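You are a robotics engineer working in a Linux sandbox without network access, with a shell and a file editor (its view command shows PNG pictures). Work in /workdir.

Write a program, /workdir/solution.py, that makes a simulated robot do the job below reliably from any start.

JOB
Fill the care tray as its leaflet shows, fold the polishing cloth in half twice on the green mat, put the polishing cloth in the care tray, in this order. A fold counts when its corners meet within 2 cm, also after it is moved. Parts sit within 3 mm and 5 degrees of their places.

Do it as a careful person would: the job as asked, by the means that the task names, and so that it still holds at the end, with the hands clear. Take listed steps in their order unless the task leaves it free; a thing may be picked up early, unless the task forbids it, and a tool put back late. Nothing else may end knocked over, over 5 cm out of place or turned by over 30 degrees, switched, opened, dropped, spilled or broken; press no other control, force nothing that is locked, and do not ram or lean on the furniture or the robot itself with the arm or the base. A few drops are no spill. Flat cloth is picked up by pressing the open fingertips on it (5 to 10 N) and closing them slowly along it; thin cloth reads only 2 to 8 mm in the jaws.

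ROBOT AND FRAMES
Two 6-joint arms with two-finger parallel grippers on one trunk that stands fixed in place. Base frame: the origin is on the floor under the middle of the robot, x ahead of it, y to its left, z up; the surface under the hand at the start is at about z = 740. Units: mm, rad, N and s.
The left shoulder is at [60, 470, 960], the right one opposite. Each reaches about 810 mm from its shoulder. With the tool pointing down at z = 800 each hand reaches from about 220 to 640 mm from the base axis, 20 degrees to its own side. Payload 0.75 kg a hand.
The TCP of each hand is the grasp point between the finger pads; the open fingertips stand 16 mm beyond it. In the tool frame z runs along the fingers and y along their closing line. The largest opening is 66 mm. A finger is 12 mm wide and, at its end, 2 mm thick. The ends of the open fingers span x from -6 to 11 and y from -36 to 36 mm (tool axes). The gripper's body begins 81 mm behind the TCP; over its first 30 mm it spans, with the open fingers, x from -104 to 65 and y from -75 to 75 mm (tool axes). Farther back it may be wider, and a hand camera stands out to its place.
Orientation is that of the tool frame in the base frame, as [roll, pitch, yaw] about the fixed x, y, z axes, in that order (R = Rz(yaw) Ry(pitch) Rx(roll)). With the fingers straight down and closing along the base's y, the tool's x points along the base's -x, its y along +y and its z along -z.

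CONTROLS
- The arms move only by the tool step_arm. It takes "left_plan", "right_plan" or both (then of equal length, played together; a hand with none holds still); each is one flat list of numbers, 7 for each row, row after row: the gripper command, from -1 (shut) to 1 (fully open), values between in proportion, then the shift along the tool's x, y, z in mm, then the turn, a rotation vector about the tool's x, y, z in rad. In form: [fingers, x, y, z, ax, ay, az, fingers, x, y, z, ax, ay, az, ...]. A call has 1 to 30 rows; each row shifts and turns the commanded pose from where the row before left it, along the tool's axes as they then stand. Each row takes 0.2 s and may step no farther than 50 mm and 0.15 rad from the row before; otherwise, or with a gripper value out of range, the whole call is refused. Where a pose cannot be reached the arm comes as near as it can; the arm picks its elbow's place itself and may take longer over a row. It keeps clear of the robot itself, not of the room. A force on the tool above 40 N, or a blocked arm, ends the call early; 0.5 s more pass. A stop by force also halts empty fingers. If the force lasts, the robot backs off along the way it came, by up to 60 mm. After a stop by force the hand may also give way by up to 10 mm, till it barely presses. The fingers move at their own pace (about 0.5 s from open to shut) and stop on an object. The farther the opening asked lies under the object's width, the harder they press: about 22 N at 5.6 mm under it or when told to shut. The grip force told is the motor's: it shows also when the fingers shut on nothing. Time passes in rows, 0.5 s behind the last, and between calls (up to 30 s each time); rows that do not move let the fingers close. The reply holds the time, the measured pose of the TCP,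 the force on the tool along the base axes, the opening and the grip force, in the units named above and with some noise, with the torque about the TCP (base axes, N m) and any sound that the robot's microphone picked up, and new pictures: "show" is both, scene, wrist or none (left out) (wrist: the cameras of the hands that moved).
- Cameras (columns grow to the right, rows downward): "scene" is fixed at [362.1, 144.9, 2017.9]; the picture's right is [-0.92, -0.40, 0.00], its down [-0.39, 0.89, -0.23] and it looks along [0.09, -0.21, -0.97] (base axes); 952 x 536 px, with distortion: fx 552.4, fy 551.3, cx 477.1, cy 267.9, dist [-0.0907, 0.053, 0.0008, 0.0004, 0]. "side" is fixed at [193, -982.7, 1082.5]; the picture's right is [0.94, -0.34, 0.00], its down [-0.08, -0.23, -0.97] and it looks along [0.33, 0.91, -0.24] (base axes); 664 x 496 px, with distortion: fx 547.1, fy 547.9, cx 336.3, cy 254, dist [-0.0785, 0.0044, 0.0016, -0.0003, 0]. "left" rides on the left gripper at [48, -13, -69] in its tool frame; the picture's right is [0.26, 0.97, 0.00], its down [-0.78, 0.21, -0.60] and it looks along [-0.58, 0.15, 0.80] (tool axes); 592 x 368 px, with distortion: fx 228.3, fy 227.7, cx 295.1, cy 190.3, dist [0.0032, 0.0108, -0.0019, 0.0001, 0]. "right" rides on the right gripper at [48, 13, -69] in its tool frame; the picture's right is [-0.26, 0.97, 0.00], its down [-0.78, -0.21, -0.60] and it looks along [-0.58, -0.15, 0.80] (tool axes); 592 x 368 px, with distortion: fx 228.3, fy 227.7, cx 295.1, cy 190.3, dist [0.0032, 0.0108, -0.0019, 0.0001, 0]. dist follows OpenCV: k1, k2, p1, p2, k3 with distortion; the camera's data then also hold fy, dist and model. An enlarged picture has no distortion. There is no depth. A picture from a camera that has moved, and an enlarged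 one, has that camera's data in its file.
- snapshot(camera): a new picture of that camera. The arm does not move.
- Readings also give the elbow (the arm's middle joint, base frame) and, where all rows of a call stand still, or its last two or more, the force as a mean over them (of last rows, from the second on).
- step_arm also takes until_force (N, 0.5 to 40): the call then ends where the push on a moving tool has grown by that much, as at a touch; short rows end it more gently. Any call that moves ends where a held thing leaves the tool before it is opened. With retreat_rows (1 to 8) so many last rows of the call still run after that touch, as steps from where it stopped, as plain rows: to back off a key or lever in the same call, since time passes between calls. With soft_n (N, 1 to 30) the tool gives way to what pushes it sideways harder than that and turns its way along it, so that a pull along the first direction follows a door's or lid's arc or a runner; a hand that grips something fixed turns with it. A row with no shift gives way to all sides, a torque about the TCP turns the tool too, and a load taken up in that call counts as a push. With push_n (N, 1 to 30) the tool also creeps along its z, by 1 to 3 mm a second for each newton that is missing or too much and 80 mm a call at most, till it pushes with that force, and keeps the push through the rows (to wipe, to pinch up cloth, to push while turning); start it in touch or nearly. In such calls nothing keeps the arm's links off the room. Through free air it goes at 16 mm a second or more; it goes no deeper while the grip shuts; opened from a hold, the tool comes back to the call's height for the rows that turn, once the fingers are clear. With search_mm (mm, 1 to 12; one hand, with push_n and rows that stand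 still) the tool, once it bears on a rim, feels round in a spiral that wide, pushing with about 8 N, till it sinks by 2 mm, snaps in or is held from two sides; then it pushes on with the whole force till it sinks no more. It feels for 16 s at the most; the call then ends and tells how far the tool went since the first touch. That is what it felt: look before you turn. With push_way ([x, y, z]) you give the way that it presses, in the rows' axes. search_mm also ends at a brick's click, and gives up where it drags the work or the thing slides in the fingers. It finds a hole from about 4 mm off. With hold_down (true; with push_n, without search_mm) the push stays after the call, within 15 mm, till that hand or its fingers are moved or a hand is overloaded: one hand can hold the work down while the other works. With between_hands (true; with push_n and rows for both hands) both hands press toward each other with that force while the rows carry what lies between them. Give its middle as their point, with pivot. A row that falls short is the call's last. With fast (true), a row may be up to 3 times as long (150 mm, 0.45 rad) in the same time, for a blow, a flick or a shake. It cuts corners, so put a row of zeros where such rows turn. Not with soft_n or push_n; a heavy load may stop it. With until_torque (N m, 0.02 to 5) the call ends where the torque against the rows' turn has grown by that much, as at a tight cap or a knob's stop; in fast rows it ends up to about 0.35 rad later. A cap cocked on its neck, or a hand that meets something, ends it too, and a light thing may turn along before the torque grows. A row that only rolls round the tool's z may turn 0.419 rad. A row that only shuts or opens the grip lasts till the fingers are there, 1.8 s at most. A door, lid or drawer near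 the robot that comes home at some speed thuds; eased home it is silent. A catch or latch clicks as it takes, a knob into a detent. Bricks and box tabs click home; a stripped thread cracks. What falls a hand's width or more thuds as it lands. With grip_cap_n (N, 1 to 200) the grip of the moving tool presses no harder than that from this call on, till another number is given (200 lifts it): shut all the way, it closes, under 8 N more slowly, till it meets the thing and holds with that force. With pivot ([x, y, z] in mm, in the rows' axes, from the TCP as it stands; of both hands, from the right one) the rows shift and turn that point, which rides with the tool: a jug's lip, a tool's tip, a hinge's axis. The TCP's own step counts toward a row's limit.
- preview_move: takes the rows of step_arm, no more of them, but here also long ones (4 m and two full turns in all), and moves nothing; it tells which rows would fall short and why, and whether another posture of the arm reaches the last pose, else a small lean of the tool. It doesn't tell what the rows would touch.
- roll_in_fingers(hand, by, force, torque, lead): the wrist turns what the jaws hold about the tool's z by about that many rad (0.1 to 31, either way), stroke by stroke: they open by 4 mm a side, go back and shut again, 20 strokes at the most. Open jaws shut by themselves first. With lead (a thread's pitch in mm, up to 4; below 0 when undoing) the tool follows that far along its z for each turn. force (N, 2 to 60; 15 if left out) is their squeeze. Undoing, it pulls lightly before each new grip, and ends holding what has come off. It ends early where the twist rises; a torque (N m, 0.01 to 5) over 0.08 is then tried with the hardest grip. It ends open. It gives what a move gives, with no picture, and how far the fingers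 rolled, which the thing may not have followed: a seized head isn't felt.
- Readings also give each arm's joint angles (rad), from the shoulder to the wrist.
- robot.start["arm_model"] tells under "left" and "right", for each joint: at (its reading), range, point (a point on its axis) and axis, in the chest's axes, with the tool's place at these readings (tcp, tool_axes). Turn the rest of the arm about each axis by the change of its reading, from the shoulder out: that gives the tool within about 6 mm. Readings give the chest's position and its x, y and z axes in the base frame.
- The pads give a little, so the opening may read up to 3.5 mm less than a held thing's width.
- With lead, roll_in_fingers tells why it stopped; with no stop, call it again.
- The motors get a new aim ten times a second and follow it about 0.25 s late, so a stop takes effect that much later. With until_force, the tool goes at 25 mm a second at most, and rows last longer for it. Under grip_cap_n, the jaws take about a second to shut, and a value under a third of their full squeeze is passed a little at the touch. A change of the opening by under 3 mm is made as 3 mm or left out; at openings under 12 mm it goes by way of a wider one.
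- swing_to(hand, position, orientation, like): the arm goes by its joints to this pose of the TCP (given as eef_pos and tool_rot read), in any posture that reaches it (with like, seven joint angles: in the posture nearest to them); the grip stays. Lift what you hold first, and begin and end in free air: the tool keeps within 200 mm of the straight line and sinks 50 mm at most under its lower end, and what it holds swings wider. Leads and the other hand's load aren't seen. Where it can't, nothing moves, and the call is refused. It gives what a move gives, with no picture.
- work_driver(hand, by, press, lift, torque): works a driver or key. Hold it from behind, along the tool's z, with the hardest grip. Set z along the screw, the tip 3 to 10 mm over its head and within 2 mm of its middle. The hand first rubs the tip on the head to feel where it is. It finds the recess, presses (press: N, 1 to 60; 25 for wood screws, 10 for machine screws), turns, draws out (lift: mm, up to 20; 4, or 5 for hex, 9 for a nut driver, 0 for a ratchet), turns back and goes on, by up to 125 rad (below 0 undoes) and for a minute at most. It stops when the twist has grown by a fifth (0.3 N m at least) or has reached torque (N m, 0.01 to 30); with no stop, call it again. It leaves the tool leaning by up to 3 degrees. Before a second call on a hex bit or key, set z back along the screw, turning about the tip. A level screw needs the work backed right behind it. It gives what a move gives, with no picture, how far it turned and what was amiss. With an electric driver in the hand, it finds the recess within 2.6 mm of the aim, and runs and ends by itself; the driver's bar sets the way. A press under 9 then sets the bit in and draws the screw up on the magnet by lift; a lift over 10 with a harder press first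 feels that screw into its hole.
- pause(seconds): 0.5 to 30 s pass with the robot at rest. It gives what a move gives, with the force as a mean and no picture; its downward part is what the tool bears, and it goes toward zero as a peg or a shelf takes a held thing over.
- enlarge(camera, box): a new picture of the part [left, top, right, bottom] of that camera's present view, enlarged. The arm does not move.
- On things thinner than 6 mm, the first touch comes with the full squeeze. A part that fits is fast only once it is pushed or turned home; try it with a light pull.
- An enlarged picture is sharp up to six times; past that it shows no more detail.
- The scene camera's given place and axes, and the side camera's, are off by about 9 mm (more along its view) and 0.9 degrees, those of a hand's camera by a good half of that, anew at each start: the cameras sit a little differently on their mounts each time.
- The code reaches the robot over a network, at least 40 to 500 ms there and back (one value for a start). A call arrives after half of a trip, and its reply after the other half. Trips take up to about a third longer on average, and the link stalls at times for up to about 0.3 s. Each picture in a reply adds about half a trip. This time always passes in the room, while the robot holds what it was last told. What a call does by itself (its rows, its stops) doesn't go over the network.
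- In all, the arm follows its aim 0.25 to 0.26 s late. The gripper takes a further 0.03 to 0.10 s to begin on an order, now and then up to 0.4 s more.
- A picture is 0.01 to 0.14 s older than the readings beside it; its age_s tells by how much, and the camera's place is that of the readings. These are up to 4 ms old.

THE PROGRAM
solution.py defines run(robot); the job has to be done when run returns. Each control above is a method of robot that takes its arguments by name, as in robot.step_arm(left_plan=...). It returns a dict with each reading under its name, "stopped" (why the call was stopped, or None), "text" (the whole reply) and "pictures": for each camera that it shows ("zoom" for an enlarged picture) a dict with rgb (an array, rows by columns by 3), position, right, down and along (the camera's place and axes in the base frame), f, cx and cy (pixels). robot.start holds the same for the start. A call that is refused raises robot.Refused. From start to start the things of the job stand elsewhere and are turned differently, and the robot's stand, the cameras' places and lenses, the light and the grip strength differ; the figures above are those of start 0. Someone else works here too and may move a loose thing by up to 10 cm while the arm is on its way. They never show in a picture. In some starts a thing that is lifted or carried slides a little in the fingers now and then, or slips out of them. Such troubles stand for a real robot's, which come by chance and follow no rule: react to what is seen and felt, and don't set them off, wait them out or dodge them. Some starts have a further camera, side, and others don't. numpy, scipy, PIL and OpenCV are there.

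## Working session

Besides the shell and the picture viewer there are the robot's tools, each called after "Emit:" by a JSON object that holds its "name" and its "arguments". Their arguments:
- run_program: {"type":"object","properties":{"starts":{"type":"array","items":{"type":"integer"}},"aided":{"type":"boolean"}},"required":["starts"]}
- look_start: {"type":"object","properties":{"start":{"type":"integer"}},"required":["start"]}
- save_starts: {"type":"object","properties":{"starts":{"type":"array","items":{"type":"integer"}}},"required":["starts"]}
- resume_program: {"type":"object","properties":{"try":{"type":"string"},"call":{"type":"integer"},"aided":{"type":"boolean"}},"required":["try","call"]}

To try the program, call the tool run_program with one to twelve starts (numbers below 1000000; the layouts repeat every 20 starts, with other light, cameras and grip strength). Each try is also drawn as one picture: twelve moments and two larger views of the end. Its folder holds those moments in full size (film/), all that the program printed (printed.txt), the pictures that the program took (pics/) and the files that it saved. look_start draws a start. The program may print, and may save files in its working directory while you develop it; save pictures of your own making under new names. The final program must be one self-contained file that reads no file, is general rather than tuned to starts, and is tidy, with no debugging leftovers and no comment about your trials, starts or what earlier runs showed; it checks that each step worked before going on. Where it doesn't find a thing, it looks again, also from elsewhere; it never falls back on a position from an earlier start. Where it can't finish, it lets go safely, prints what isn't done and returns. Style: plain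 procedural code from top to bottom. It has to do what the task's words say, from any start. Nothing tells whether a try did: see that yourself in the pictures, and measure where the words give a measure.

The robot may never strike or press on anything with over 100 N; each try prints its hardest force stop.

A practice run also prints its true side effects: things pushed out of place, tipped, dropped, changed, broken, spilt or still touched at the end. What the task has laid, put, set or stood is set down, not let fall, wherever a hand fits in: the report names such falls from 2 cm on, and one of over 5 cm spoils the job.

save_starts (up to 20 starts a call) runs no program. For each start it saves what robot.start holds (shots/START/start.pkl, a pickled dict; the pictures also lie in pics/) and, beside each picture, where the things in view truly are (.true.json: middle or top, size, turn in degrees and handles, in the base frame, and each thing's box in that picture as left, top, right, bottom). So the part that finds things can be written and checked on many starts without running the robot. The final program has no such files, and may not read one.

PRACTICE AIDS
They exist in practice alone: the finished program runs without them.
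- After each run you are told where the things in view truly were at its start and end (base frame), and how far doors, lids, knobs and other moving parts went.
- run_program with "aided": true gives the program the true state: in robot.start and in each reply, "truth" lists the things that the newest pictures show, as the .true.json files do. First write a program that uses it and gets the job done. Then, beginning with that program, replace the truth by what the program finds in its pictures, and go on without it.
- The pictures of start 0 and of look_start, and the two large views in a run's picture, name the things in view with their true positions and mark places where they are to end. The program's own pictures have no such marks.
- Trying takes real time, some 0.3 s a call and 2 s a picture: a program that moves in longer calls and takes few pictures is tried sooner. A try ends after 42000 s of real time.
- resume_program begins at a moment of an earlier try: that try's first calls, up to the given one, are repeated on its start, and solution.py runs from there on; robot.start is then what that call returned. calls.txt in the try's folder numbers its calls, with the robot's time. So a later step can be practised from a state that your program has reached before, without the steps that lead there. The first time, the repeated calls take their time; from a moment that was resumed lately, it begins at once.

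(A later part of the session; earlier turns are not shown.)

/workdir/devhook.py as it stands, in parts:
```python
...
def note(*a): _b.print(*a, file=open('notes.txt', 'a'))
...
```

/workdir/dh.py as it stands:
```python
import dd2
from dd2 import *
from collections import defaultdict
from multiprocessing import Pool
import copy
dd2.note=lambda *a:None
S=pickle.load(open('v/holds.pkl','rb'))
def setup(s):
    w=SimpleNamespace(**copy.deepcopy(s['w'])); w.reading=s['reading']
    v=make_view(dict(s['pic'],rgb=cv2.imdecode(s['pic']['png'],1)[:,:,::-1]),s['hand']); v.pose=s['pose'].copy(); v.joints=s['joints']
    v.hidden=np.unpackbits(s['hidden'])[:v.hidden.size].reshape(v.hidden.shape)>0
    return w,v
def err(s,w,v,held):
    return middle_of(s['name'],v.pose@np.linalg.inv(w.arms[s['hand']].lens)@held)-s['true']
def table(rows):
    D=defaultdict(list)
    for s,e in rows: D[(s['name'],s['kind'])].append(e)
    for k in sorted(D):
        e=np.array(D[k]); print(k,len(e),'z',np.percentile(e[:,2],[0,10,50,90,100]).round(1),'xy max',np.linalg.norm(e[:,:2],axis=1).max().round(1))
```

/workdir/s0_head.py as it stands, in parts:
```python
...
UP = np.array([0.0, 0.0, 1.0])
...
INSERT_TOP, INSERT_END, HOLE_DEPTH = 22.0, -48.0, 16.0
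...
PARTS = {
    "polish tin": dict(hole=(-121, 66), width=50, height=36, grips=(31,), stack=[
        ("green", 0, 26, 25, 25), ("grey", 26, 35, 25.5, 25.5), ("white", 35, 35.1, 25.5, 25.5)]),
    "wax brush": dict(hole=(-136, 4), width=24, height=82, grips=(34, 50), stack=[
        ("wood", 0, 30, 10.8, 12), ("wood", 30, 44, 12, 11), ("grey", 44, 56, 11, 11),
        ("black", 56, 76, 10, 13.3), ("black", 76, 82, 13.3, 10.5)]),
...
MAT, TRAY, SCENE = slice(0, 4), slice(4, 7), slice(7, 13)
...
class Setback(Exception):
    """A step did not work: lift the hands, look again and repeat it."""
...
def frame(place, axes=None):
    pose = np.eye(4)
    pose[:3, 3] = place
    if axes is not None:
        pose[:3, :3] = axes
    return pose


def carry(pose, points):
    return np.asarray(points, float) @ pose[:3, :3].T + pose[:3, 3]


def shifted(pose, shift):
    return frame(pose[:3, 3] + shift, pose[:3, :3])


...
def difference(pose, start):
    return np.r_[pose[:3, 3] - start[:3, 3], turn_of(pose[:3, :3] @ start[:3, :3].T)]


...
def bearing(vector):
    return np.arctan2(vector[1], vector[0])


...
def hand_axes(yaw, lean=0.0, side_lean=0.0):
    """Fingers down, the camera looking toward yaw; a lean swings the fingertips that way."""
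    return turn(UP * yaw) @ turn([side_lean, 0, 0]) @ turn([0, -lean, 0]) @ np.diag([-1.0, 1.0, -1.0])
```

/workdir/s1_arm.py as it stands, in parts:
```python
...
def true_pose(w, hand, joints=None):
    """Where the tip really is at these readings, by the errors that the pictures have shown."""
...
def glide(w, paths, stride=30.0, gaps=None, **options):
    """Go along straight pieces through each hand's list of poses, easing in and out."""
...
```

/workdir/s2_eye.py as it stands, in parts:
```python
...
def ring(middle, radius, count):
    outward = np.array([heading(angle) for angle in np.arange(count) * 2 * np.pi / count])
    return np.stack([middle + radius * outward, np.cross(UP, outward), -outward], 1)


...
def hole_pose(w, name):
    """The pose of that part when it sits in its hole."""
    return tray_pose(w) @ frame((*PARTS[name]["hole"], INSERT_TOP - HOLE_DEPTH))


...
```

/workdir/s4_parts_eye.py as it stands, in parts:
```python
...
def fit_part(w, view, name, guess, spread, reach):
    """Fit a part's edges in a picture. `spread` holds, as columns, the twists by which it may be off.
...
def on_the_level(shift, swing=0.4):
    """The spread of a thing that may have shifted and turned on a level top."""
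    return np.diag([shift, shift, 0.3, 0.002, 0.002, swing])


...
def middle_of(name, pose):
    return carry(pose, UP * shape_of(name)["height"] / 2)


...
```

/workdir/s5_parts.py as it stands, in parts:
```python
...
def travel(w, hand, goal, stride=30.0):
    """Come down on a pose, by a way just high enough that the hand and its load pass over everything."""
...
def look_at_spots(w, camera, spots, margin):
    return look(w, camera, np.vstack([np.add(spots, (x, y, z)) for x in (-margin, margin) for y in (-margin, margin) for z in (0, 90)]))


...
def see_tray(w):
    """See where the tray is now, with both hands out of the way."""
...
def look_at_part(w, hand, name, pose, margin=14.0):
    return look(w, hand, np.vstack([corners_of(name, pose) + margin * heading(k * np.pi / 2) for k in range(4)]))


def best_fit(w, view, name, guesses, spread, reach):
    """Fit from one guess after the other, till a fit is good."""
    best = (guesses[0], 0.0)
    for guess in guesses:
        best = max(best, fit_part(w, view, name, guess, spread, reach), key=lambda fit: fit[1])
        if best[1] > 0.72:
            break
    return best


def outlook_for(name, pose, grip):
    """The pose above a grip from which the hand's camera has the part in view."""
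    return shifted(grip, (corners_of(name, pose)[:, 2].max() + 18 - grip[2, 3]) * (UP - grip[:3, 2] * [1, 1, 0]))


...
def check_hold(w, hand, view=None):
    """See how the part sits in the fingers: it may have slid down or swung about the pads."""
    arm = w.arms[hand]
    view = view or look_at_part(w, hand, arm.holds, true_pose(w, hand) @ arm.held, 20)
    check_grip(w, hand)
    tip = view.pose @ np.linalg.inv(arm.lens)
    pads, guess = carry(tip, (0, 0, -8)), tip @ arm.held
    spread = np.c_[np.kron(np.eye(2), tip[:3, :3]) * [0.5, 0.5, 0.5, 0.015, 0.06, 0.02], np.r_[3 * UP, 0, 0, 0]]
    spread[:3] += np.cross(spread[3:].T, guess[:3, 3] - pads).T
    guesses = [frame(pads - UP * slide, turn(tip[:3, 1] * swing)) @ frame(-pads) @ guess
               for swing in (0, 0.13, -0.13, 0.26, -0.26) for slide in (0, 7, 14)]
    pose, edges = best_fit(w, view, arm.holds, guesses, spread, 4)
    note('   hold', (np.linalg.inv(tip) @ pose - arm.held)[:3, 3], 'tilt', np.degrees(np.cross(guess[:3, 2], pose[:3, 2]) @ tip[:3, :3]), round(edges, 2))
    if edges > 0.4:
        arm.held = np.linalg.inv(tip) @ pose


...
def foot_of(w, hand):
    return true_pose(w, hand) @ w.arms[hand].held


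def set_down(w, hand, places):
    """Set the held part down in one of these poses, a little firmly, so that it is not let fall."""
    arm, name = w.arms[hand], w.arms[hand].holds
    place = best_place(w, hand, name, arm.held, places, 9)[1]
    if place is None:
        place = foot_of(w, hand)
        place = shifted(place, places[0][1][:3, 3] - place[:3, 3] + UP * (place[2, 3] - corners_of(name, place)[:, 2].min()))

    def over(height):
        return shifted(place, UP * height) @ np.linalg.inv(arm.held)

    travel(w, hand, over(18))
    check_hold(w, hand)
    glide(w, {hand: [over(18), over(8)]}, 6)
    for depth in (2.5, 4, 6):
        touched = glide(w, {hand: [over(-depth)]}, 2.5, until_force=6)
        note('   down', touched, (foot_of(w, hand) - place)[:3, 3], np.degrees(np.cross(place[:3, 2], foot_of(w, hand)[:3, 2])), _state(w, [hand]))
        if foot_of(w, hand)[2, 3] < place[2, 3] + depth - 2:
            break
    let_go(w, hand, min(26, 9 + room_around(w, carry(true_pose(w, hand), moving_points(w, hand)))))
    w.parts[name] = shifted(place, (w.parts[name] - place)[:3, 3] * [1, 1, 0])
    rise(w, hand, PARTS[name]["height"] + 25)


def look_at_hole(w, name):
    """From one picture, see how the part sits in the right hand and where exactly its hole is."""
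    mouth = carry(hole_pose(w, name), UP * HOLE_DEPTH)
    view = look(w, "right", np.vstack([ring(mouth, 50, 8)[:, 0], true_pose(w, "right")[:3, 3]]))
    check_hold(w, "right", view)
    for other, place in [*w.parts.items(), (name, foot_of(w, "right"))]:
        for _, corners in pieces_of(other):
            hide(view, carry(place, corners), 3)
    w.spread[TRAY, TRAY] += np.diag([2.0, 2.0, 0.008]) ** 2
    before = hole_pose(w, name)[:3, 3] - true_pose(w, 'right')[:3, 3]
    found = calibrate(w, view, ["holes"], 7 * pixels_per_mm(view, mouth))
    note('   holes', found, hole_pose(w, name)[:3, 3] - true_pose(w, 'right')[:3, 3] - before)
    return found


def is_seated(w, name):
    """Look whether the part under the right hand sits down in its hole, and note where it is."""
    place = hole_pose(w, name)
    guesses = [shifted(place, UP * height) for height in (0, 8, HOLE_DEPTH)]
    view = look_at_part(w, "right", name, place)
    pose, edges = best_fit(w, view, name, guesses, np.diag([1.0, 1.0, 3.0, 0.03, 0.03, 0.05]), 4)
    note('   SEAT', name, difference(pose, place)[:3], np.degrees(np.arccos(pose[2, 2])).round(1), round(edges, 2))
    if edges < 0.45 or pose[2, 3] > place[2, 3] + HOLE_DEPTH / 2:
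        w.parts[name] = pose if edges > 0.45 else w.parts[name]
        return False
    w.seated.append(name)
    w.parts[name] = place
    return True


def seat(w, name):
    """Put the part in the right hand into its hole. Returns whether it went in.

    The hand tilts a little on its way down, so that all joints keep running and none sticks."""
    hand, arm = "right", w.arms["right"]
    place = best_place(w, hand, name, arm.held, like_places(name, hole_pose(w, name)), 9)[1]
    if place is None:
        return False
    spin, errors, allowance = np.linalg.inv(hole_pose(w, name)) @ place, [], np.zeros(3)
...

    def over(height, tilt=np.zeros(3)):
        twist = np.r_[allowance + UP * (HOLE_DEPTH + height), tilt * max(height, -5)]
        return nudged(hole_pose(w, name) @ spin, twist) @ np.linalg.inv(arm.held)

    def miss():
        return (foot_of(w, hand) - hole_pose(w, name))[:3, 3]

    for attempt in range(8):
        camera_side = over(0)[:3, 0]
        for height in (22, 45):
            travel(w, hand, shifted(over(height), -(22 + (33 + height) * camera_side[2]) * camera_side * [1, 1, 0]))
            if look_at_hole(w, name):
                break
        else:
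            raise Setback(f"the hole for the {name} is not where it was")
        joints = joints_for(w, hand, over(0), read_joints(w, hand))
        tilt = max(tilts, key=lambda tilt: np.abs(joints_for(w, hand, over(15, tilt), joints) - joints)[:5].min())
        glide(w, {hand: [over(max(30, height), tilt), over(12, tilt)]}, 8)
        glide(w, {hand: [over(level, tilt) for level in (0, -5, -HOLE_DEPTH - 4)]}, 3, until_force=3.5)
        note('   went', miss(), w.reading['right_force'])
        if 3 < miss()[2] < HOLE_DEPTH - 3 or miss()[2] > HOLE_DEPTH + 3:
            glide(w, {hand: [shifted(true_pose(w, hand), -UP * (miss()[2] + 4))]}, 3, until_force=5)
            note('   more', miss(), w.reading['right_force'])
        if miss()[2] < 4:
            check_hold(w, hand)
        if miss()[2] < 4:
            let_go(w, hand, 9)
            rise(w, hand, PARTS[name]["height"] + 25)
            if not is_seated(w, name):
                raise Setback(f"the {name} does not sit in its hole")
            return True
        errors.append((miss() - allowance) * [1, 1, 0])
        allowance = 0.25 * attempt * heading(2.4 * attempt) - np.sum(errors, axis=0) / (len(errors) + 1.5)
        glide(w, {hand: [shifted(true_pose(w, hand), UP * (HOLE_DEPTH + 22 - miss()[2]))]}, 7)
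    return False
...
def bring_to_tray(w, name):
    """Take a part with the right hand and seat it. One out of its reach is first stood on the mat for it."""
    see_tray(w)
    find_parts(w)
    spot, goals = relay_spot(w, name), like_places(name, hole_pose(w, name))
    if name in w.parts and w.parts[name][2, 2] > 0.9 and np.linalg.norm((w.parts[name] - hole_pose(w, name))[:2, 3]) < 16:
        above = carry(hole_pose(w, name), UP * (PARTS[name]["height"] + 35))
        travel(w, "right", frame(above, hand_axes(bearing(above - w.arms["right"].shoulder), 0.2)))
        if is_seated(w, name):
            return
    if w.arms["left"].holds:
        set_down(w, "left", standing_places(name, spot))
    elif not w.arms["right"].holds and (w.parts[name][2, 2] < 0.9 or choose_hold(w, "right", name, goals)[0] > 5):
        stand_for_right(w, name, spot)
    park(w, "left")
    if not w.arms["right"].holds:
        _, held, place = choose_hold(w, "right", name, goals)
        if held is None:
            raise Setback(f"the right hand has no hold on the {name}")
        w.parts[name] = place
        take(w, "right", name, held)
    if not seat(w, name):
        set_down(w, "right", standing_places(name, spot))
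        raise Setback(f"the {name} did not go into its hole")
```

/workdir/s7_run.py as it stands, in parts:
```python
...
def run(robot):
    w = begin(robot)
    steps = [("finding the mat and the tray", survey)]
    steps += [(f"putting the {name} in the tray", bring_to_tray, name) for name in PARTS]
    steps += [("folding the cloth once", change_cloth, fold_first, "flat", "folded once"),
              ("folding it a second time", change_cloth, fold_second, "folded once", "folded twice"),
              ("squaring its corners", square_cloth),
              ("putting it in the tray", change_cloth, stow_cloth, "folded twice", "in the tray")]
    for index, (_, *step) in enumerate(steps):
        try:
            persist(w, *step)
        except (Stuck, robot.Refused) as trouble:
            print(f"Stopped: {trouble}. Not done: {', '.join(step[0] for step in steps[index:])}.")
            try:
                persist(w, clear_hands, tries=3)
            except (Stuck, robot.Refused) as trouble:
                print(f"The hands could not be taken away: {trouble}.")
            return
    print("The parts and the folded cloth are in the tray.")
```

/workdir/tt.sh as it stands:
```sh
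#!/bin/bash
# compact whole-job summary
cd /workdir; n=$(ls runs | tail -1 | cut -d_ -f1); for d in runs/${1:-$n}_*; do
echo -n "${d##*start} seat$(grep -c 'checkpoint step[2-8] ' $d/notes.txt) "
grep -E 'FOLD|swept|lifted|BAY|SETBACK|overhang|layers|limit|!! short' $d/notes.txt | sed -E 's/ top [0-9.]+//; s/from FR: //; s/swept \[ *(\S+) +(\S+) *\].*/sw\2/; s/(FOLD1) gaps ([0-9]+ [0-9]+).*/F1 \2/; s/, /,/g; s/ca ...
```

```bash
cd /workdir && python3 - <<'E'
s=open('s5_parts.py').read()
def rep(a,b):
    global s
    assert s.count(a)==1,(s.count(a),a); s=s.replace(a,b)
rep('''def best_fit(w, view, name, guesses, spread, reach):
    """Fit from one guess after the other, till a fit is good."""
    best = (guesses[0], 0.0)
    for guess in guesses:
        best = max(best, fit_part(w, view, name, guess, spread, reach), key=lambda fit: fit[1])
        if best[1] > 0.72:
            break
    return best
''','''def best_fit(w, view, name, guesses, spread, reach, lead=0.0):
    """The fit from the first guess, unless it is poor and that from another one is better by `lead`."""
    first = fit_part(w, view, name, guesses[0], spread, reach)
    if first[1] > 0.72:
        return first
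    other = max((fit_part(w, view, name, guess, spread, reach) for guess in guesses[1:]), key=lambda fit: fit[1])
    return other if other[1] > first[1] + lead else first
''')
rep('''    """See how the part sits in the fingers: it may have slid down or swung about the pads."""''','''    """See how the part sits in the fingers. It may have slid or swung about the pads, but that has to show clearly."""''')
rep('''[0.5, 0.5, 0.5, 0.015, 0.06, 0.02], np.r_[3 * UP, 0, 0, 0]]''','''[0.5, 0.5, 0.5, 0.015, 0.035, 0.02], np.r_[2 * UP, 0, 0, 0]]''')
rep('''for slide in (0, 7, 14)]
    pose, edges = best_fit(w, view, arm.holds, guesses, spread, 4)''','''for slide in (0, 6, 12, -6)]
    pose, edges = best_fit(w, view, arm.holds, guesses, spread, 3, 0.2)''')
rep('''    for depth in (2.5, 4, 6):
        touched = glide(''','''    for depth, highest in ((2.5, 0.5), (4, 2), (6, np.inf), (11, np.inf), (18, np.inf)):
        touched = glide(''')
rep('''        if foot_of(w, hand)[2, 3] < place[2, 3] + depth - 2:
            break''','''        if 1 - depth < foot_of(w, hand)[2, 3] - place[2, 3] < highest:
            break''')
rep('''    """Set the held part down in one of these poses, a little firmly, so that it is not let fall."""''','''    """Set the held part down in one of these poses. The hand goes on till the ground holds it up, so that nothing is let fall."""''')
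rep('''np.vstack([ring(mouth, 50, 8)[:, 0], true_pose(w, "right")[:3, 3]]))''','''np.vstack([ring(mouth, 50, 8)[:, 0], carry(foot_of(w, "right"), UP * [[0], [PARTS[name]["height"] + 4]])]))''')
a=s.index('def is_seated('); b=s.index('def seat(')
s=s[:a]+'''def is_seated(w, name):
    """Look whether the part under the right hand sits down in its hole, and note where it is."""
    place = hole_pose(w, name)
    guesses = [shifted(place, UP * height) for height in (0, 10, HOLE_DEPTH)]
    view = look_at_part(w, "right", name, place)
    pose, edges = best_fit(w, view, name, guesses, np.diag([0.7, 0.7, 1.0, 0.02, 0.02, 0.03]), 3)
    note('   SEAT', name, difference(pose, place)[:3], np.degrees(np.arccos(pose[2, 2])).round(1), round(edges, 2))
    if edges < 0.42 or pose[2, 3] > place[2, 3] + 5:
        w.parts[name] = pose if edges > 0.55 else w.parts[name]
        return False
    w.seated.append(name)
    w.parts[name] = place
    return True


def go_over_hole(w, name):
    above = carry(hole_pose(w, name), UP * (PARTS[name]["height"] + 35))
    travel(w, "right", frame(above, hand_axes(bearing(above - w.arms["right"].shoulder), 0.2)))


'''+s[b:]
rep('''    for attempt in range(8):
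        camera_side''','''    for attempt in range(6):
        camera_side''')
rep('''        if 3 < miss()[2] < HOLE_DEPTH - 3 or miss()[2] > HOLE_DEPTH + 3:
            glide(w, {hand: [shifted(true_pose(w, hand), -UP * (miss()[2] + 4))]}, 3, until_force=5)
            note('   more', miss(), w.reading['right_force'])
        if miss()[2] < 4:
            check_hold(w, hand)
        if miss()[2] < 4:
''','''        if min(abs(miss()[2]), abs(miss()[2] - HOLE_DEPTH)) > 3:
            glide(w, {hand: [shifted(true_pose(w, hand), -UP * max(7, miss()[2] + 4))]}, 3, until_force=5)
            note('   more', miss(), w.reading['right_force'])
        if miss()[2] < 4:
            check_hold(w, hand)
        if -8 < miss()[2] < 4:
''')
rep('''        above = carry(hole_pose(w, name), UP * (PARTS[name]["height"] + 35))
        travel(w, "right", frame(above, hand_axes(bearing(above - w.arms["right"].shoulder), 0.2)))
        if is_seated(w, name):
            return
''','''        go_over_hole(w, name)
        if is_seated(w, name):
            return
''')
s=s.rstrip('\n')+'''


def check_tray(w):
    """Make sure that all parts still sit in their holes: from above, and in doubt from close by. Put in again what does not."""
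    see_tray(w)
    view = look_at_spots(w, "scene", [hole_pose(w, name)[:3, 3] for name in PARTS], 30)
    shown = {name: fit_part(w, view, name, hole_pose(w, name), on_the_level(1, 0.02), 2)[1] for name in w.seated}
    note('   TRAY', np.array(list(shown.values())))
    for name in PARTS:
        if shown.get(name, 1) < 0.55:
            w.seated.remove(name)
            go_over_hole(w, name)
            is_seated(w, name)
        if name not in w.seated:
            bring_to_tray(w, name)
            raise Setback(f"the {name} had come out of its hole")


'''
open('s5_parts.py','w').write(s)
s=open('s7_run.py').read()
rep('''    steps += [("folding the cloth once",''','''    steps += [("checking the filled tray", check_tray),
              ("folding the cloth once",''')
open('s7_run.py','w').write(s)
E
cat > d67.py <<'E'
from dh import *
def one(i):
    s=S[i]; w,v=setup(s); dd2.check_grip=lambda *a:None; p=err(s,w,v,w.arms[s['hand']].held); check_hold(w,s['hand'],v); return i,err(s,w,v,w.arms[s['hand']].held),p
R=Pool(2).map(one,[i for i,s in enumerate(S) if 'old' in s and s['true'] is not None])
for i,e,p in R:
    s=S[i]
    if abs(e[2])>3.3: print(s['d'][-3:],s['k'],s['name'],s['kind'],p,e)
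E
python3 d67.py
```

```text
402 230 beech stick hole [-0.5   2.47 -6.93] [-0.22  2.27 -6.69]
402 233 beech stick hold [  0.44   2.51 -22.88] [  0.34   2.78 -22.35]
405 76 polish tin hold [ 0.35  1.15 -5.23] [ 0.18  1.   -4.87]
405 131 oil bottle hole [0.71 0.6  1.36] [0.84 0.26 9.2 ]
405 137 oil bottle hole [1.37 0.26 5.8 ] [ 2.17  0.76 13.65]
405 143 oil bottle hole [1.68 0.01 6.4 ] [ 2.51  0.63 14.22]
405 149 oil bottle hole [1.41 0.55 7.61] [ 2.4   1.15 14.51]
405 155 oil bottle hole [1.43 0.27 7.1 ] [ 2.39  0.78 14.39]
405 161 oil bottle hole [ 1.14 -0.02  6.97] [1.2  0.02 6.94]
405 167 oil bottle hole [1.9  0.71 7.4 ] [1.96 0.76 7.37]
405 173 oil bottle hole [2.12 0.77 7.15] [2.19 0.83 7.15]
405 352 beech stick hole [-0.57  1.23  6.19] [ 0.13  1.69 -6.77]
405 387 white stick hole [-0.27  0.32 -3.9 ] [-0.32  0.06 -4.29]
405 397 white stick hold [-0.06  0.18 -3.93] [ 0.    0.44 -3.85]
408 221 beech stick hold [-1.05 -0.3  -4.41] [-1.05 -0.3  -4.41]
410 60 polish tin hold [-0.44  0.03  5.55] [-0.21 -0.01  3.58]
411 109 wax brush hole [ 2.44 -0.9   2.34] [ 4.41 -1.29  7.3 ]
```

```bash
cd /workdir && python3 - <<'E'
s=open('s5_parts.py').read()
a=s.index('def best_fit('); b=s.index('def outlook_for')
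s=s[:a]+'''def best_fit(w, view, name, guesses, spread, reach, trust=0.0):
    """The fit from the first guess, unless it is poor and another one is better: by `trust`, and more the farther off it is."""
    def merit(fit):
        change = middle_of(name, fit[0]) - middle_of(name, guesses[0]), 60 * (fit[0] - guesses[0])[:3, 2]
        return fit[1] - trust * (1 + np.linalg.norm(change, axis=1).sum() / 13)

    first = fit_part(w, view, name, guesses[0], spread, reach)
    if first[1] > 0.72:
        return first
    other = max((fit_part(w, view, name, guess, spread, reach) for guess in guesses[1:]), key=merit)
    return other if merit(other) > first[1] else first


'''+s[b:]
s=s.replace("guesses, spread, 3, 0.2)","guesses, spread, 3, 0.13)")
open('s5_parts.py','w').write(s)
E
python3 d67.py
```

```text
402 230 beech stick hole [-0.5   2.47 -6.93] [-0.22  2.27 -6.69]
402 233 beech stick hold [  0.44   2.51 -22.88] [  0.34   2.78 -22.35]
403 134 oil bottle hold [ 1.94 -0.49 -4.75] [ 1.98 -0.94 -4.41]
405 76 polish tin hold [ 0.35  1.15 -5.23] [ 0.18  1.   -4.87]
405 137 oil bottle hole [1.37 0.26 5.8 ] [1.48 0.44 5.82]
405 143 oil bottle hole [1.68 0.01 6.4 ] [1.73 0.18 6.15]
405 149 oil bottle hole [1.41 0.55 7.61] [1.47 0.64 7.15]
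405 155 oil bottle hole [1.43 0.27 7.1 ] [1.49 0.32 6.8 ]
405 161 oil bottle hole [ 1.14 -0.02  6.97] [1.2  0.02 6.94]
405 167 oil bottle hole [1.9  0.71 7.4 ] [1.96 0.76 7.37]
405 173 oil bottle hole [2.12 0.77 7.15] [2.19 0.83 7.15]
405 387 white stick hole [-0.27  0.32 -3.9 ] [-0.32  0.06 -4.29]
405 397 white stick hold [-0.06  0.18 -3.93] [ 0.    0.44 -3.85]
408 221 beech stick hold [-1.05 -0.3  -4.41] [-1.05 -0.3  -4.41]
410 60 polish tin hold [-0.44  0.03  5.55] [-0.21 -0.01  3.58]
```

```bash
cd /workdir; ./tt.sh 096; cat d51.py
```

```text
400 seat7 F1 2 2 sw39.7 l3.1 24 F2 24 [1,-4,-2] [1,18,8] [1,4,6] sh[ 0. -16.] ap 24.1 F2 sq1 14 [1,-2,-2] [1,5,10] [-1,-1,5] sh[0 0] ap 13.1 | oh 5.3 sw39.6 l7.6 15 BAY 14 [1,2,-1] [6,10,8] [3,3,7] 
401 seat7 F1 2 2 sw29.9 l5.0 24 F1 2 2 F2 14 [1,0,-2] [-4,7,9] [-4,2,6] sh[ 0. -4.] ap 9.9 | oh -1.0 sw32.7 l3.8 24 BAY 9 [1,5,-1] [0,7,5] [-1,2,4] 
402 seat7 F1 2 3 sw29.3 l4.8 33 F1 2 2 F2 14 [0,0,-2] [-1,10,8] [0,7,5] sh[ 0. -5.] ap 12.3 | oh -2.2 sw38.6 l3.9 33 BAY 12 [-1,3,-2] [1,11,5] [1,6,4] 
403 seat7 F1 2 2 sw35.3 l5.3 27 F1 2 2 F2 15 [1,0,-2] [-5,8,9] [-4,4,3] sh[ 0. -5.] ap 12.6 | oh -1.8 sw35.4 l4.0 27 BAY 9 [0,4,-2] [-1,8,4] [-2,3,2] 
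404 seat7 F1 3 2 sw32.5 l7.1 11 F1 3 3 F2 14 [0,-3,-1] [-6,7,7] [-7,3,5] sh[ 0. -8.] ap 13.0 | oh -2.0 sw39.8 l4.1 24 BAY 11 [2,2,-3] [-2,10,4] [-3,6,3] 
405 seat7 !oil bottle did not go into its hole 184 !oil bottle slipped out of the right hand 195 !oil bottle had to be turned round 218 !oil bottle slipped out of the right hand 241 F1 2 3 sw37.7 l6.2 10 F1 6 3 F2 11 [0,-1,-1] [0,6,8] [0,1,4] sh[ 0. -3.] ap 8.6 | oh -1.4 sw32.5 l4.0 14 BAY 14 [4,11,-2] [10,8,5] [9,3,3] 
406 seat7  SHORT F1 1 2 sw34.3 l3.0 33 F1 14 5 F2 28 [-1,-5,-1] [-21,9,12] [-15,-10,7] sh[13. -9.] ap 28.0 F2 sq1 16 [-1,-5,-1] [-7,4,10] [-6,-11,10] sh[ 0. -5.] ap 14.8 F2 sq2 20 [1,-3,-2] [-11,-3,11] [-10,-16,8] sh[4. 0.] ap 17.1 F2 sq3 20 [1,-3,-2] [-7,-2,11] [-9,-16,9] sh[0. 0.] ap 14.4 | oh -0.1 sw41.3 l3.9 33 BAY 20 [2,8,-2] [0,8,10] [-4,-9,1] 
407 seat4 Stopped: the beech pen is out of reach. Not done: putting the beech pen in the tray, putting the white pen in the tray,  
408 seat7 F1 3 3 sw34.1 l4.8 29 F1 2 4 F2 17 [-1,-3,-2] [-5,9,10] [-3,3,6] sh[ 0. -7.] ap 14.5 F2 sq1 16 [0,-1,-2] [-7,3,12] [-5,-1,7] sh[ 0. -1.] ap 7.9 | oh -0.3 sw34.8 l7.5 16 BAY 11 [2,1,-1] [-2,6,8] [-1,1,5] 
409 seat7  SHORT SHORT SHORT F1 1 2 sw36.8 l6.3 12 F1 2 2 F2 16 [0,-1,-2] [-7,6,11] [-6,2,6] sh[ 0. -4.] ap 10.8 | oh -2.1 sw39. l4.3 17 BAY 13 [-2,2,-2] [2,12,5] [2,8,3] 
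410 seat7  SHORT F1 2 2 sw37.6 l3.0 33 F1 9 7 F2 26 [-2,-7,-1] [-14,15,7] [-7,-1,7] sh[ 7. -15.] ap 27.6 F2 sq1 16 [-3,-1,-2] [-8,9,9] [-6,-2,6] sh[ 0. -2.] ap 10.3 | oh 6.6 sw35.9 l3.8 33 BAY 22 [-11,0,-4] [5,11,7] [-1,0,5] 
411 seat4 Stopped: the beech pen is out of reach. Not done: putting the beech pen in the tray, putting the white pen in the tray,  
import glob,re,sys
rows=[]
for d in sorted(sum([glob.glob(f'runs/{r}_*') for r in sys.argv[1:]],[])):
    try: t=open(d+'/notes.txt').read()
    except: continue
    for m in re.finditer(r'fold 2: (.*?)\n(.*?)(?=fold 2:|carry|\Z)',t,re.S):
        b=m[2]; g=lambda p:(re.findall(p,b) or [''])
        felt=g(r'felt \[(.*?)\] \[(.*?)\] (\S+)')[0]; jog=g(r'jog (\S+) \[(.*?)\] \[(.*?)\] (\S+)')[0]; sw=g(r'swept \[(.*?)\] \[(.*?)\] (\S+)')[0]
        if not sw: continue
        f2=g(r'FOLD2 worst (\d+)')[0]; lf=g(r'lifted (\S+ \S+)')[0]; cl=g(r'closed (\S+ \S+)')[0]
        rows.append((float(lf.split()[0]) if lf else 99, re.sub(' +',' ',f"{d[5:8]}_{d[-3:]} {m[1].split()[2]},{m[1].split()[4]} felt {felt[0]}|{felt[1]} jog {jog[0]} {jog[1]}|{jog[2]} sw {sw[0]}|{sw[1]} F{sw[2]} c {cl} l {lf} -> {f2}")))
for _,r in sorted(rows): print(r)
```

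```bash
cd /workdir && python3 d51.py 096 090 089 | cut -c1-170; for s in 400 406 410 403; do grep -A14 "^fold 2" runs/096_start$s/notes.txt | cut -c1-130; done
```

```text
090_202 0,24 felt -9.7 42. |3.4 2.3 jog 1.7 0.9 39.2|0.6 6.8 sw 32.8 38.6|1.1 2.9 F9.7 c 6.1 4 l 2.7 33 -> 22
090_209 0,12 felt -10.2 41.6|3.3 2.5 jog 1.8 -0.4 38.6|0.7 6.3 sw 33.9 36.8|1.3 2.2 F17.6 c 3.0 23 l 3.0 23 -> 18
096_406 0,6 felt -9.1 42.5|2.2 1.8 jog 1.5 2.8 40.9|0.3 6. sw 31.4 34.3|0.9 1.8 F9.3 c 3.0 34 l 3.0 33 -> 28
096_410 0,0 felt -8.5 43.5|2.9 2.5 jog 1.3 3.3 41.6|1.2 7.1 sw 32. 37.6|2.3 4. F11.2 c 5.9 6 l 3.0 33 -> 26
090_207 0,18 felt -8.3 43.6|3.8 3.3 jog 1.7 1.3 39.1|1.6 7.3 sw 36.4 39.4|2.6 3.6 F12.8 c 3.1 32 l 3.1 31 -> 22
096_400 24,0 felt -8.6 43.8|7. 6. jog 1.3 5.9 44.2|4.7 9.7 sw 35.6 39.7|4.9 6. F10.6 c 4.2 7 l 3.1 24 -> 24
090_203 6,6 felt -8.2 43.5|3. 2.2 jog 0.9 2.7 40.8|1.3 6.9 sw 30.9 35.4|1.5 2.6 F16.6 c 4.7 32 l 4.4 32 -> 14
090_213 0,12 felt -8.9 42.6|3.2 2.6 jog 1.2 4.5 42.3|1.5 6.9 sw 26.3 33.7|1.5 3.5 F12.1 c 7.7 5 l 4.5 23 -> 19
096_402 0,6 felt -11.3 40.4|3.1 2.3 jog 1.4 0.6 37.7|0.9 6.7 sw 23.3 29.3|1.1 2.8 F14.2 c 6.2 10 l 4.8 33 -> 14
096_408 0,0 felt -8.5 43. |2.9 2. jog 1.4 0.6 38.5|0.6 6.5 sw 27.7 34.1|1. 2.7 F10.6 c 6.6 6 l 4.8 29 -> 17
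096_401 0,18 felt -8.3 42.3|2.9 2.1 jog 1.3 -1.5 37. |0.7 6. sw 23.7 29.9|0.9 2.6 F12.3 c 6.5 6 l 5.0 24 -> 14
090_208 0,0 felt -9.1 43.1|2.6 2. jog 1.9 1.9 39.7|0.1 5.9 sw 30.9 36. |1.5 3.1 F0.9 c 5.3 29 l 5.3 29 -> 18
096_403 0,0 felt -9.2 42.5|2.8 2. jog 1.6 4.3 42.3|0.4 6.4 sw 29.4 35.3|0.8 2.6 F8.7 c 6.2 12 l 5.3 27 -> 15
089_164 0,6 felt -9.5 42.6|3. 2.5 jog 1.7 2.4 40.7|0.7 6.7 sw 17.5 31.7|3.1 5.5 F0.9 c l 5.6 21 -> 27
090_212 0,18 felt -10.9 40.1|2.7 1.9 jog 0.9 0. 38.1|1. 6.5 sw 23.5 30.8|0.7 2.5 F12.7 c 7.5 5 l 5.8 18 -> 12
096_405 0,18 felt -8.7 43.1|3.4 2.7 jog 1.8 3.3 41.7|0.9 6.9 sw 30.9 37.7|1.2 3.4 F10.9 c 7.1 4 l 6.2 10 -> 11
089_190 0,0 felt -10.9 40.8|3.5 2.4 jog 1.4 0.9 38.8|1. 7. sw 21.8 35. |1.3 4.9 F18.2 c l 6.3 13 -> 16
090_211 0,18 felt -9.4 42.3|3.6 2.7 jog 1.7 -1.1 37.4|0.9 6.4 sw 32.1 38.7|1.6 3.8 F14.2 c 7.0 14 l 6.3 10 -> 14
096_409 0,6 felt -7.3 43.5|2.8 2.4 jog 1.7 0.9 39.1|0.7 6.6 sw 29.8 36.8|1. 3.2 F9.7 c 7.3 4 l 6.3 12 -> 16
090_205 0,18 felt -10.4 41.3|3.2 2.2 jog 1.3 2.5 40.5|1. 6.9 sw 23. 30.3|1.1 3. F11.4 c 7.6 8 l 6.8 10 -> 12
096_404 0,6 felt -11.1 39.6|3. 2.3 jog 1.1 -1.9 36.1|1.2 6.7 sw 25.2 32.5|1.2 3.1 F8.7 c 7.5 8 l 7.1 11 -> 14
fold 2: right lean 24 tilt 0 pull 0 length 288
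   outside 0
   land right [-1.9  3.7]
   land right [ 2.2 -2.7]
   land right [1.3 2.4]
   land right [-1.2 -2.2]
   felt [-8.6 43.8] [7. 6.] 7.5
   jog 1.3 [ 5.9 44.2] [4.7 9.7] 3.4
   swept [35.6 39.7] [4.9 6. ] 10.6
   closed 4.2 7
   weak 4.2 5.9
   shut 3.1 24
   lifted 3.1 24
   laid [ 0. -2.  0.] 3.1
   cloth [[-168, -1], [-170, -141], [-27, -142], [-24, 5]] area 213
fold 2: left lean 0 tilt 6 pull 90 length 289
   outside 0
   land left [ 0.1 -0.8]
   felt [-9.1 42.5] [2.2 1.8] 10.6
   jog 1.5 [ 2.8 40.9] [0.3 6. ] 8.0
   swept [31.4 34.3] [0.9 1.8] 9.3
   closed 3.0 34
   shut 3.0 33
   lifted 3.0 33
   cloth [[-162, 80], [-163, -44], [-23, -46], [-21, 82]] area 184
   pulled [ 7. 87.  0.] yaw -90.9 taut 253.5
FOLD1 gaps 14 5 [-11, -7, 5] [-2, -5, -1] top 769.0
   laid [-2.  1.  1.] 3.0
   cloth [[-163, 100], [-163, -41], [-21, -43], [-21, 100]] area 213
FOLD2 worst 28 from FR: NR [-1, -5, -1] NL [-21, 9, 12] FL [-15, -10, 7] top 761.0
fold 2: left lean 0 tilt 0 pull 60 length 287
   outside 0
   land left [-2.7 -1.4]
   felt [-8.5 43.5] [2.9 2.5] 10.3
   jog 1.3 [ 3.3 41.6] [1.2 7.1] 9.5
   swept [32.  37.6] [2.3 4. ] 11.2
   closed 5.9 6
   weak 5.4 4.7
   shut 3.0 33
   lifted 3.0 33
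   cloth [[-168, 53], [-162, -75], [-27, -76], [-26, 54]] area 185
   pulled [ 6. 55.  0.] yaw -89.4 taut 252.4
FOLD1 gaps 9 7 [-4, -7, 4] [-2, -7, -1] top 771.0
   laid [-1.  3. -1.] 3.0
   cloth [[-168, 71], [-164, -71], [-26, -71], [-24, 77]] area 214
fold 2: left lean 0 tilt 0 pull 60 length 289
   outside 0
   land left [-1.1 -0.6]
   felt [-9.2 42.5] [2.8 2. ] 12.0
   jog 1.6 [ 4.3 42.3] [0.4 6.4] 16.2
   swept [29.4 35.3] [0.8 2.6] 8.7
   closed 6.2 12
   weak 6.2 11.9
   shut 5.3 27
   lifted 5.3 27
   cloth [[-165, 52], [-166, -86], [-23, -86], [-21, 52]] area 201
   pulled [-2. 45.  0.] yaw -91.4 taut 264.3
FOLD1 gaps 2 2 [-1, 0, -2] [1, 0, -2] top 765.0
   laid [2. 2. 1.] 5.1
   cloth [[-164, 58], [-165, -84], [-24, -85], [-21, 58]] area 211
```

```bash
cd /workdir && grep -hE "layers|corner|drawn|FOLD2" runs/096_start406/notes.txt runs/096_start408/notes.txt runs/096_start410/notes.txt runs/096_start400/notes.txt | cut -c1-130; python3 d53.py 096 090 | cut -c1-200
```

```text
FOLD2 worst 28 from FR: NR [-1, -5, -1] NL [-21, 9, 12] FL [-15, -10, 7] top 761.0
   corner [[-22, 19], [-2, 5], [-1, 10], [-16, 0]] abs FR [ 0. 10.]
   layers [-20.25  20.05] 0 lowest [-0.77  0.  ] shift [13. -9.] apart 28.0
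   drawn [13. -9.] [13.  -7.6 -0.7] z 5.6
FOLD2 sq1 worst 16 from FR: NR [-1, -5, -1] NL [-7, 4, 10] FL [-6, -11, 10] top 763.0
   corner [[-8, 15], [-2, 6], [-1, 11], [-7, 0]] abs FR [ 0. 10.]
   layers [-5.   15.55] 0 lowest [-0.52  1.47] shift [ 0. -5.] apart 14.8
   drawn [-0. -5.] [-2.2 -4.3 -0.7] z 5.5
FOLD2 sq2 worst 20 from FR: NR [1, -3, -2] NL [-11, -3, 11] FL [-10, -16, 8] top 764.0
   corner [[-12, 13], [0, 13], [-1, 16], [-11, 0]] abs FR [-2.  7.]
   layers [-10.5  13.3] 0 lowest [0.   9.49] shift [4. 0.] apart 17.1
   drawn [4. 0.] [ 4.2  0.9 -0.7] z 6.2
FOLD2 sq3 worst 20 from FR: NR [1, -3, -2] NL [-7, -2, 11] FL [-9, -16, 9] top 764.0
   corner [[-8, 14], [0, 13], [-1, 16], [-10, 0]] abs FR [-2.  7.]
   layers [-6.5 14.3] 0 lowest [0.   8.89] shift [0. 0.] apart 14.4
FOLD2 worst 17 from FR: NR [-1, -3, -2] NL [-5, 9, 10] FL [-3, 3, 6] top 761.0
   corner [[-5, 14], [0, 2], [1, 5], [-2, 8]] abs FR [0. 6.]
   layers [-2.5 14.3] 2.5 lowest [0. 0.] shift [ 0. -7.] apart 14.5
   drawn [-0. -7.] [-2.8 -6.2 -0.1] z 4.2
FOLD2 sq1 worst 16 from FR: NR [0, -1, -2] NL [-7, 3, 12] FL [-5, -1, 7] top 761.0
   corner [[-7, 5], [0, 1], [0, 2], [-5, 1]] abs FR [-2.  2.]
   layers [-5.75  6.05] 0 lowest [0.   0.56] shift [ 0. -1.] apart 7.9
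FOLD2 worst 26 from FR: NR [-2, -7, -1] NL [-14, 15, 7] FL [-7, -1, 7] top 763.0
   corner [[-14, 23], [-3, 1], [-1, 8], [-8, 7]] abs FR [-0. 12.]
   layers [-13.5  24.3] 8.5 lowest [-0.5  0. ] shift [  7. -15.] apart 27.6
   drawn [  7. -15.] [  0.9 -10.5  -4.3] z 9.8
   drawn [  7. -15.] [ 10.5 -18.5  -4.3] z 9.8
FOLD2 sq1 worst 16 from FR: NR [-3, -1, -2] NL [-8, 9, 9] FL [-6, -2, 6] top 761.0
   corner [[-8, 12], [-3, 2], [0, 3], [-6, 1]] abs FR [10. -1.]
   layers [-4.5  12.55] 0 lowest [-9.8   3.67] shift [ 0. -2.] apart 10.3
FOLD2 worst 24 from FR: NR [1, -4, -2] NL [1, 18, 8] FL [1, 4, 6] top 762.0
   corner [[-2, 23], [-2, 1], [-3, 5], [-2, 9]] abs FR [-2.  5.]
   layers [ 0.25 24.05] 9.2 lowest [-1.4  0. ] shift [  0. -16.] apart 24.1
   drawn [  0. -16.] [-2.2 -8.8 -0.2] z 4.6
   drawn [  0. -16.] [  1.6 -17.9  -0.3] z 4.6
FOLD2 sq1 worst 14 from FR: NR [1, -2, -2] NL [1, 5, 10] FL [-1, -1, 5] top 761.0
   corner [[-3, 8], [-3, 1], [-4, 3], [-5, 2]] abs FR [ 0. -6.]
   layers [-1.5  8.8] 0 lowest [-4.38  8.81] shift [0 0] apart 13.1
090_207 oh19.5 f 39.5 j 2. 32.1 sw 25.6 31.2 c ['6.1'] s 6.3 26 l ['5.4'] 29->37 6,11 10,-1 10,-1
096_405 oh-1.4 f 42.1 j 1.3 39.9 sw 20.1 32.5 c ['13.0'] s 4.0 14 l ['4.0'] 11->14 4,12 10,2 9,2
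096_401 oh-1.0 f 42.8 j 2.7 42.1 sw 20.4 32.7 c ['13.2'] s 6.2 13 l ['3.8'] 14->9 0,5 4,0 3,0
090_208 oh-3.5 f 40. j 1.5 36.8 sw 24.3 33.1 c ['9.4'] s 9.4 28 l [] 15-> 
096_408 oh-0.3 f 40.6 j 0.8 36.2 sw 27.1 34.8 c ['8.1'] s 7.8 17 l ['7.5'] 16->11 2,2 5,3 4,2
096_403 oh-1.8 f 42.1 j 1.1 39.4 sw 23. 35.4 c ['13.0'] s 4.0 27 l ['4.0'] 15->9 -1,4 4,0 2,-1
096_410 oh6.6 f 42.3 j 1.8 40.2 sw 31.6 35.9 c ['4.6'] s 4.5 33 l ['3.8'] 16->22 -8,1 13,2 5,2
090_211 oh6.8 f 41.9 j 1.6 38.9 sw 31.2 36.7 c ['5.8'] s 4.6 24 l ['4.5'] 20->19 -6,5 8,9 6,13
090_203 oh-1.2 f 42.5 j 0.9 40.4 sw 29.2 37.3 c ['8.6'] s 7.8 14 l ['7.8'] 13->12 1,2 7,7 4,4
090_202 oh8.6 f 43. j 1.4 40.8 sw 29.1 37.5 c ['9.1'] s 9.1 32 l [] 9-> 
090_212 oh-1.2 f 41.7 j 1.7 41. sw 33.9 37.7 c ['4.0'] s 4.0 21 l ['4.0'] 12->10 1,7 3,5 2,5
090_213 oh0.0 f 40.1 j 1.8 35.5 sw 35.4 37.8 c ['2.6'] s 2.6 23 l ['2.6'] 32->273 7,4 68,-240 67,-230
090_205 oh-0.9 f 41.5 j 0.9 37.8 sw 34.6 37.9 c ['3.6'] s 3.6 24 l ['3.6'] 12->9 1,8 5,0 2,-1
090_208 oh-2.1 f 43.3 j 1. 35.6 sw 34.5 38.1 c ['3.8'] s 3.8 29 l ['3.8'] 15->15 0,2 11,9 4,5
096_402 oh-2.2 f 41. j 0.8 39.9 sw 31.4 38.6 c ['7.7'] s 6.6 12 l ['3.9'] 14->12 -1,3 2,1 1,-1
096_409 oh-2.1 f 42.9 j 0.8 40.1 sw 26.5 39. c ['13.5'] s 4.6 17 l ['4.3'] 16->13 -2,3 9,6 8,6
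090_208 oh2.3 f 41. j 1. 32.5 sw 29.1 39.1 c ['10.9'] s 10.9 30 l [] 15-> 
096_400 oh5.3 f 41.5 j 0.6 39.5 sw 31.8 39.6 c ['8.4'] s 7.6 15 l ['7.6'] 14->14 0,4 5,5 4,4
096_404 oh-2.0 f 42.6 j 1.2 38.4 sw 33.4 39.8 c ['6.8'] s 4.1 24 l ['4.1'] 14->11 2,5 4,3 4,3
090_202 oh0.0 f 42.1 j 1.2 35.9 sw 33.8 40.5 c ['7.2'] s 6.8 20 l ['6.5'] 9->21 -6,2 11,8 5,4
096_406 oh-0.1 f 40.4 j 0.7 36.2 sw 37.7 41.3 c ['3.9'] s 3.9 33 l ['3.9'] 20->20 1,11 7,10 5,7
090_209 oh14.7 f 42.7 j 1.2 35.6 sw 35.8 43.1 c ['8.1'] s 7.3 11 l ['7.3'] 22->20 -1,2 0,6 -10,11
```

```bash
cd /workdir && python3 d53.py 085 082 076 089 | awk '{print $1, $2, $4, $7, $(NF-5),$(NF-4), $(NF-3), $(NF-2), $(NF-1), $NF}' | tr -d "[]'" | column -t | cut -c1-90; cat d53.py | tail -8
```

```text
        b=m[2]; g=lambda p:(re.findall(p,b) or [''])
        sw=g(r'swept \[(.*?)\] \[(.*?)\] (\S+)')[0]; felt=g(r'felt \[(.*?)\] \[(.*?)\] (\S+)')[0]; jog=g(r'jog (\S+) \[(.*?)\] \[(.*?)\] (\S+)')[0]
        if not sw or not jog: continue
        pre=re.findall(r'FOLD2.* worst (\d+) from FR: NR (\[.*?\]) NL (\[.*?\]) FL (\[.*?\])',t[:m.start()]); post=re.findall(r'BAY worst (\d+) from FR: NR (\[.*?\]) NL (\[.*?\]) FL (\[.*?\])',b)
        dl=' '.join(','.join(str(y-x) for x,y in zip(eval(p)[:2],eval(q)[:2])) for p,q in zip(pre[-1][1:],post[0][1:])) if pre and post else ''
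        lf=g(r'lifted (\S+ \S+)')[0]; cl=g(r'closed (\S+ \S+)')[0]; sh=g(r'shut (\S+ \S+)')[0]
        rows.append((float(sw[0].split()[1]), re.sub(' +',' ',f"{d[5:8]}_{d[-3:]} oh{m[1].split()[-1]} f {felt[0].split()[1]} j {jog[2].split()[0]} {jog[1].split()[1]} sw {sw[0]} c {cl.split()[:1]} s {sh} l {lf.split()[:1]} {pre[-1][0] if pre else ''}->{post[0][0] if post else ''} {dl}")))
for _,r in sorted(rows): print(r)bash: column: command not found
```

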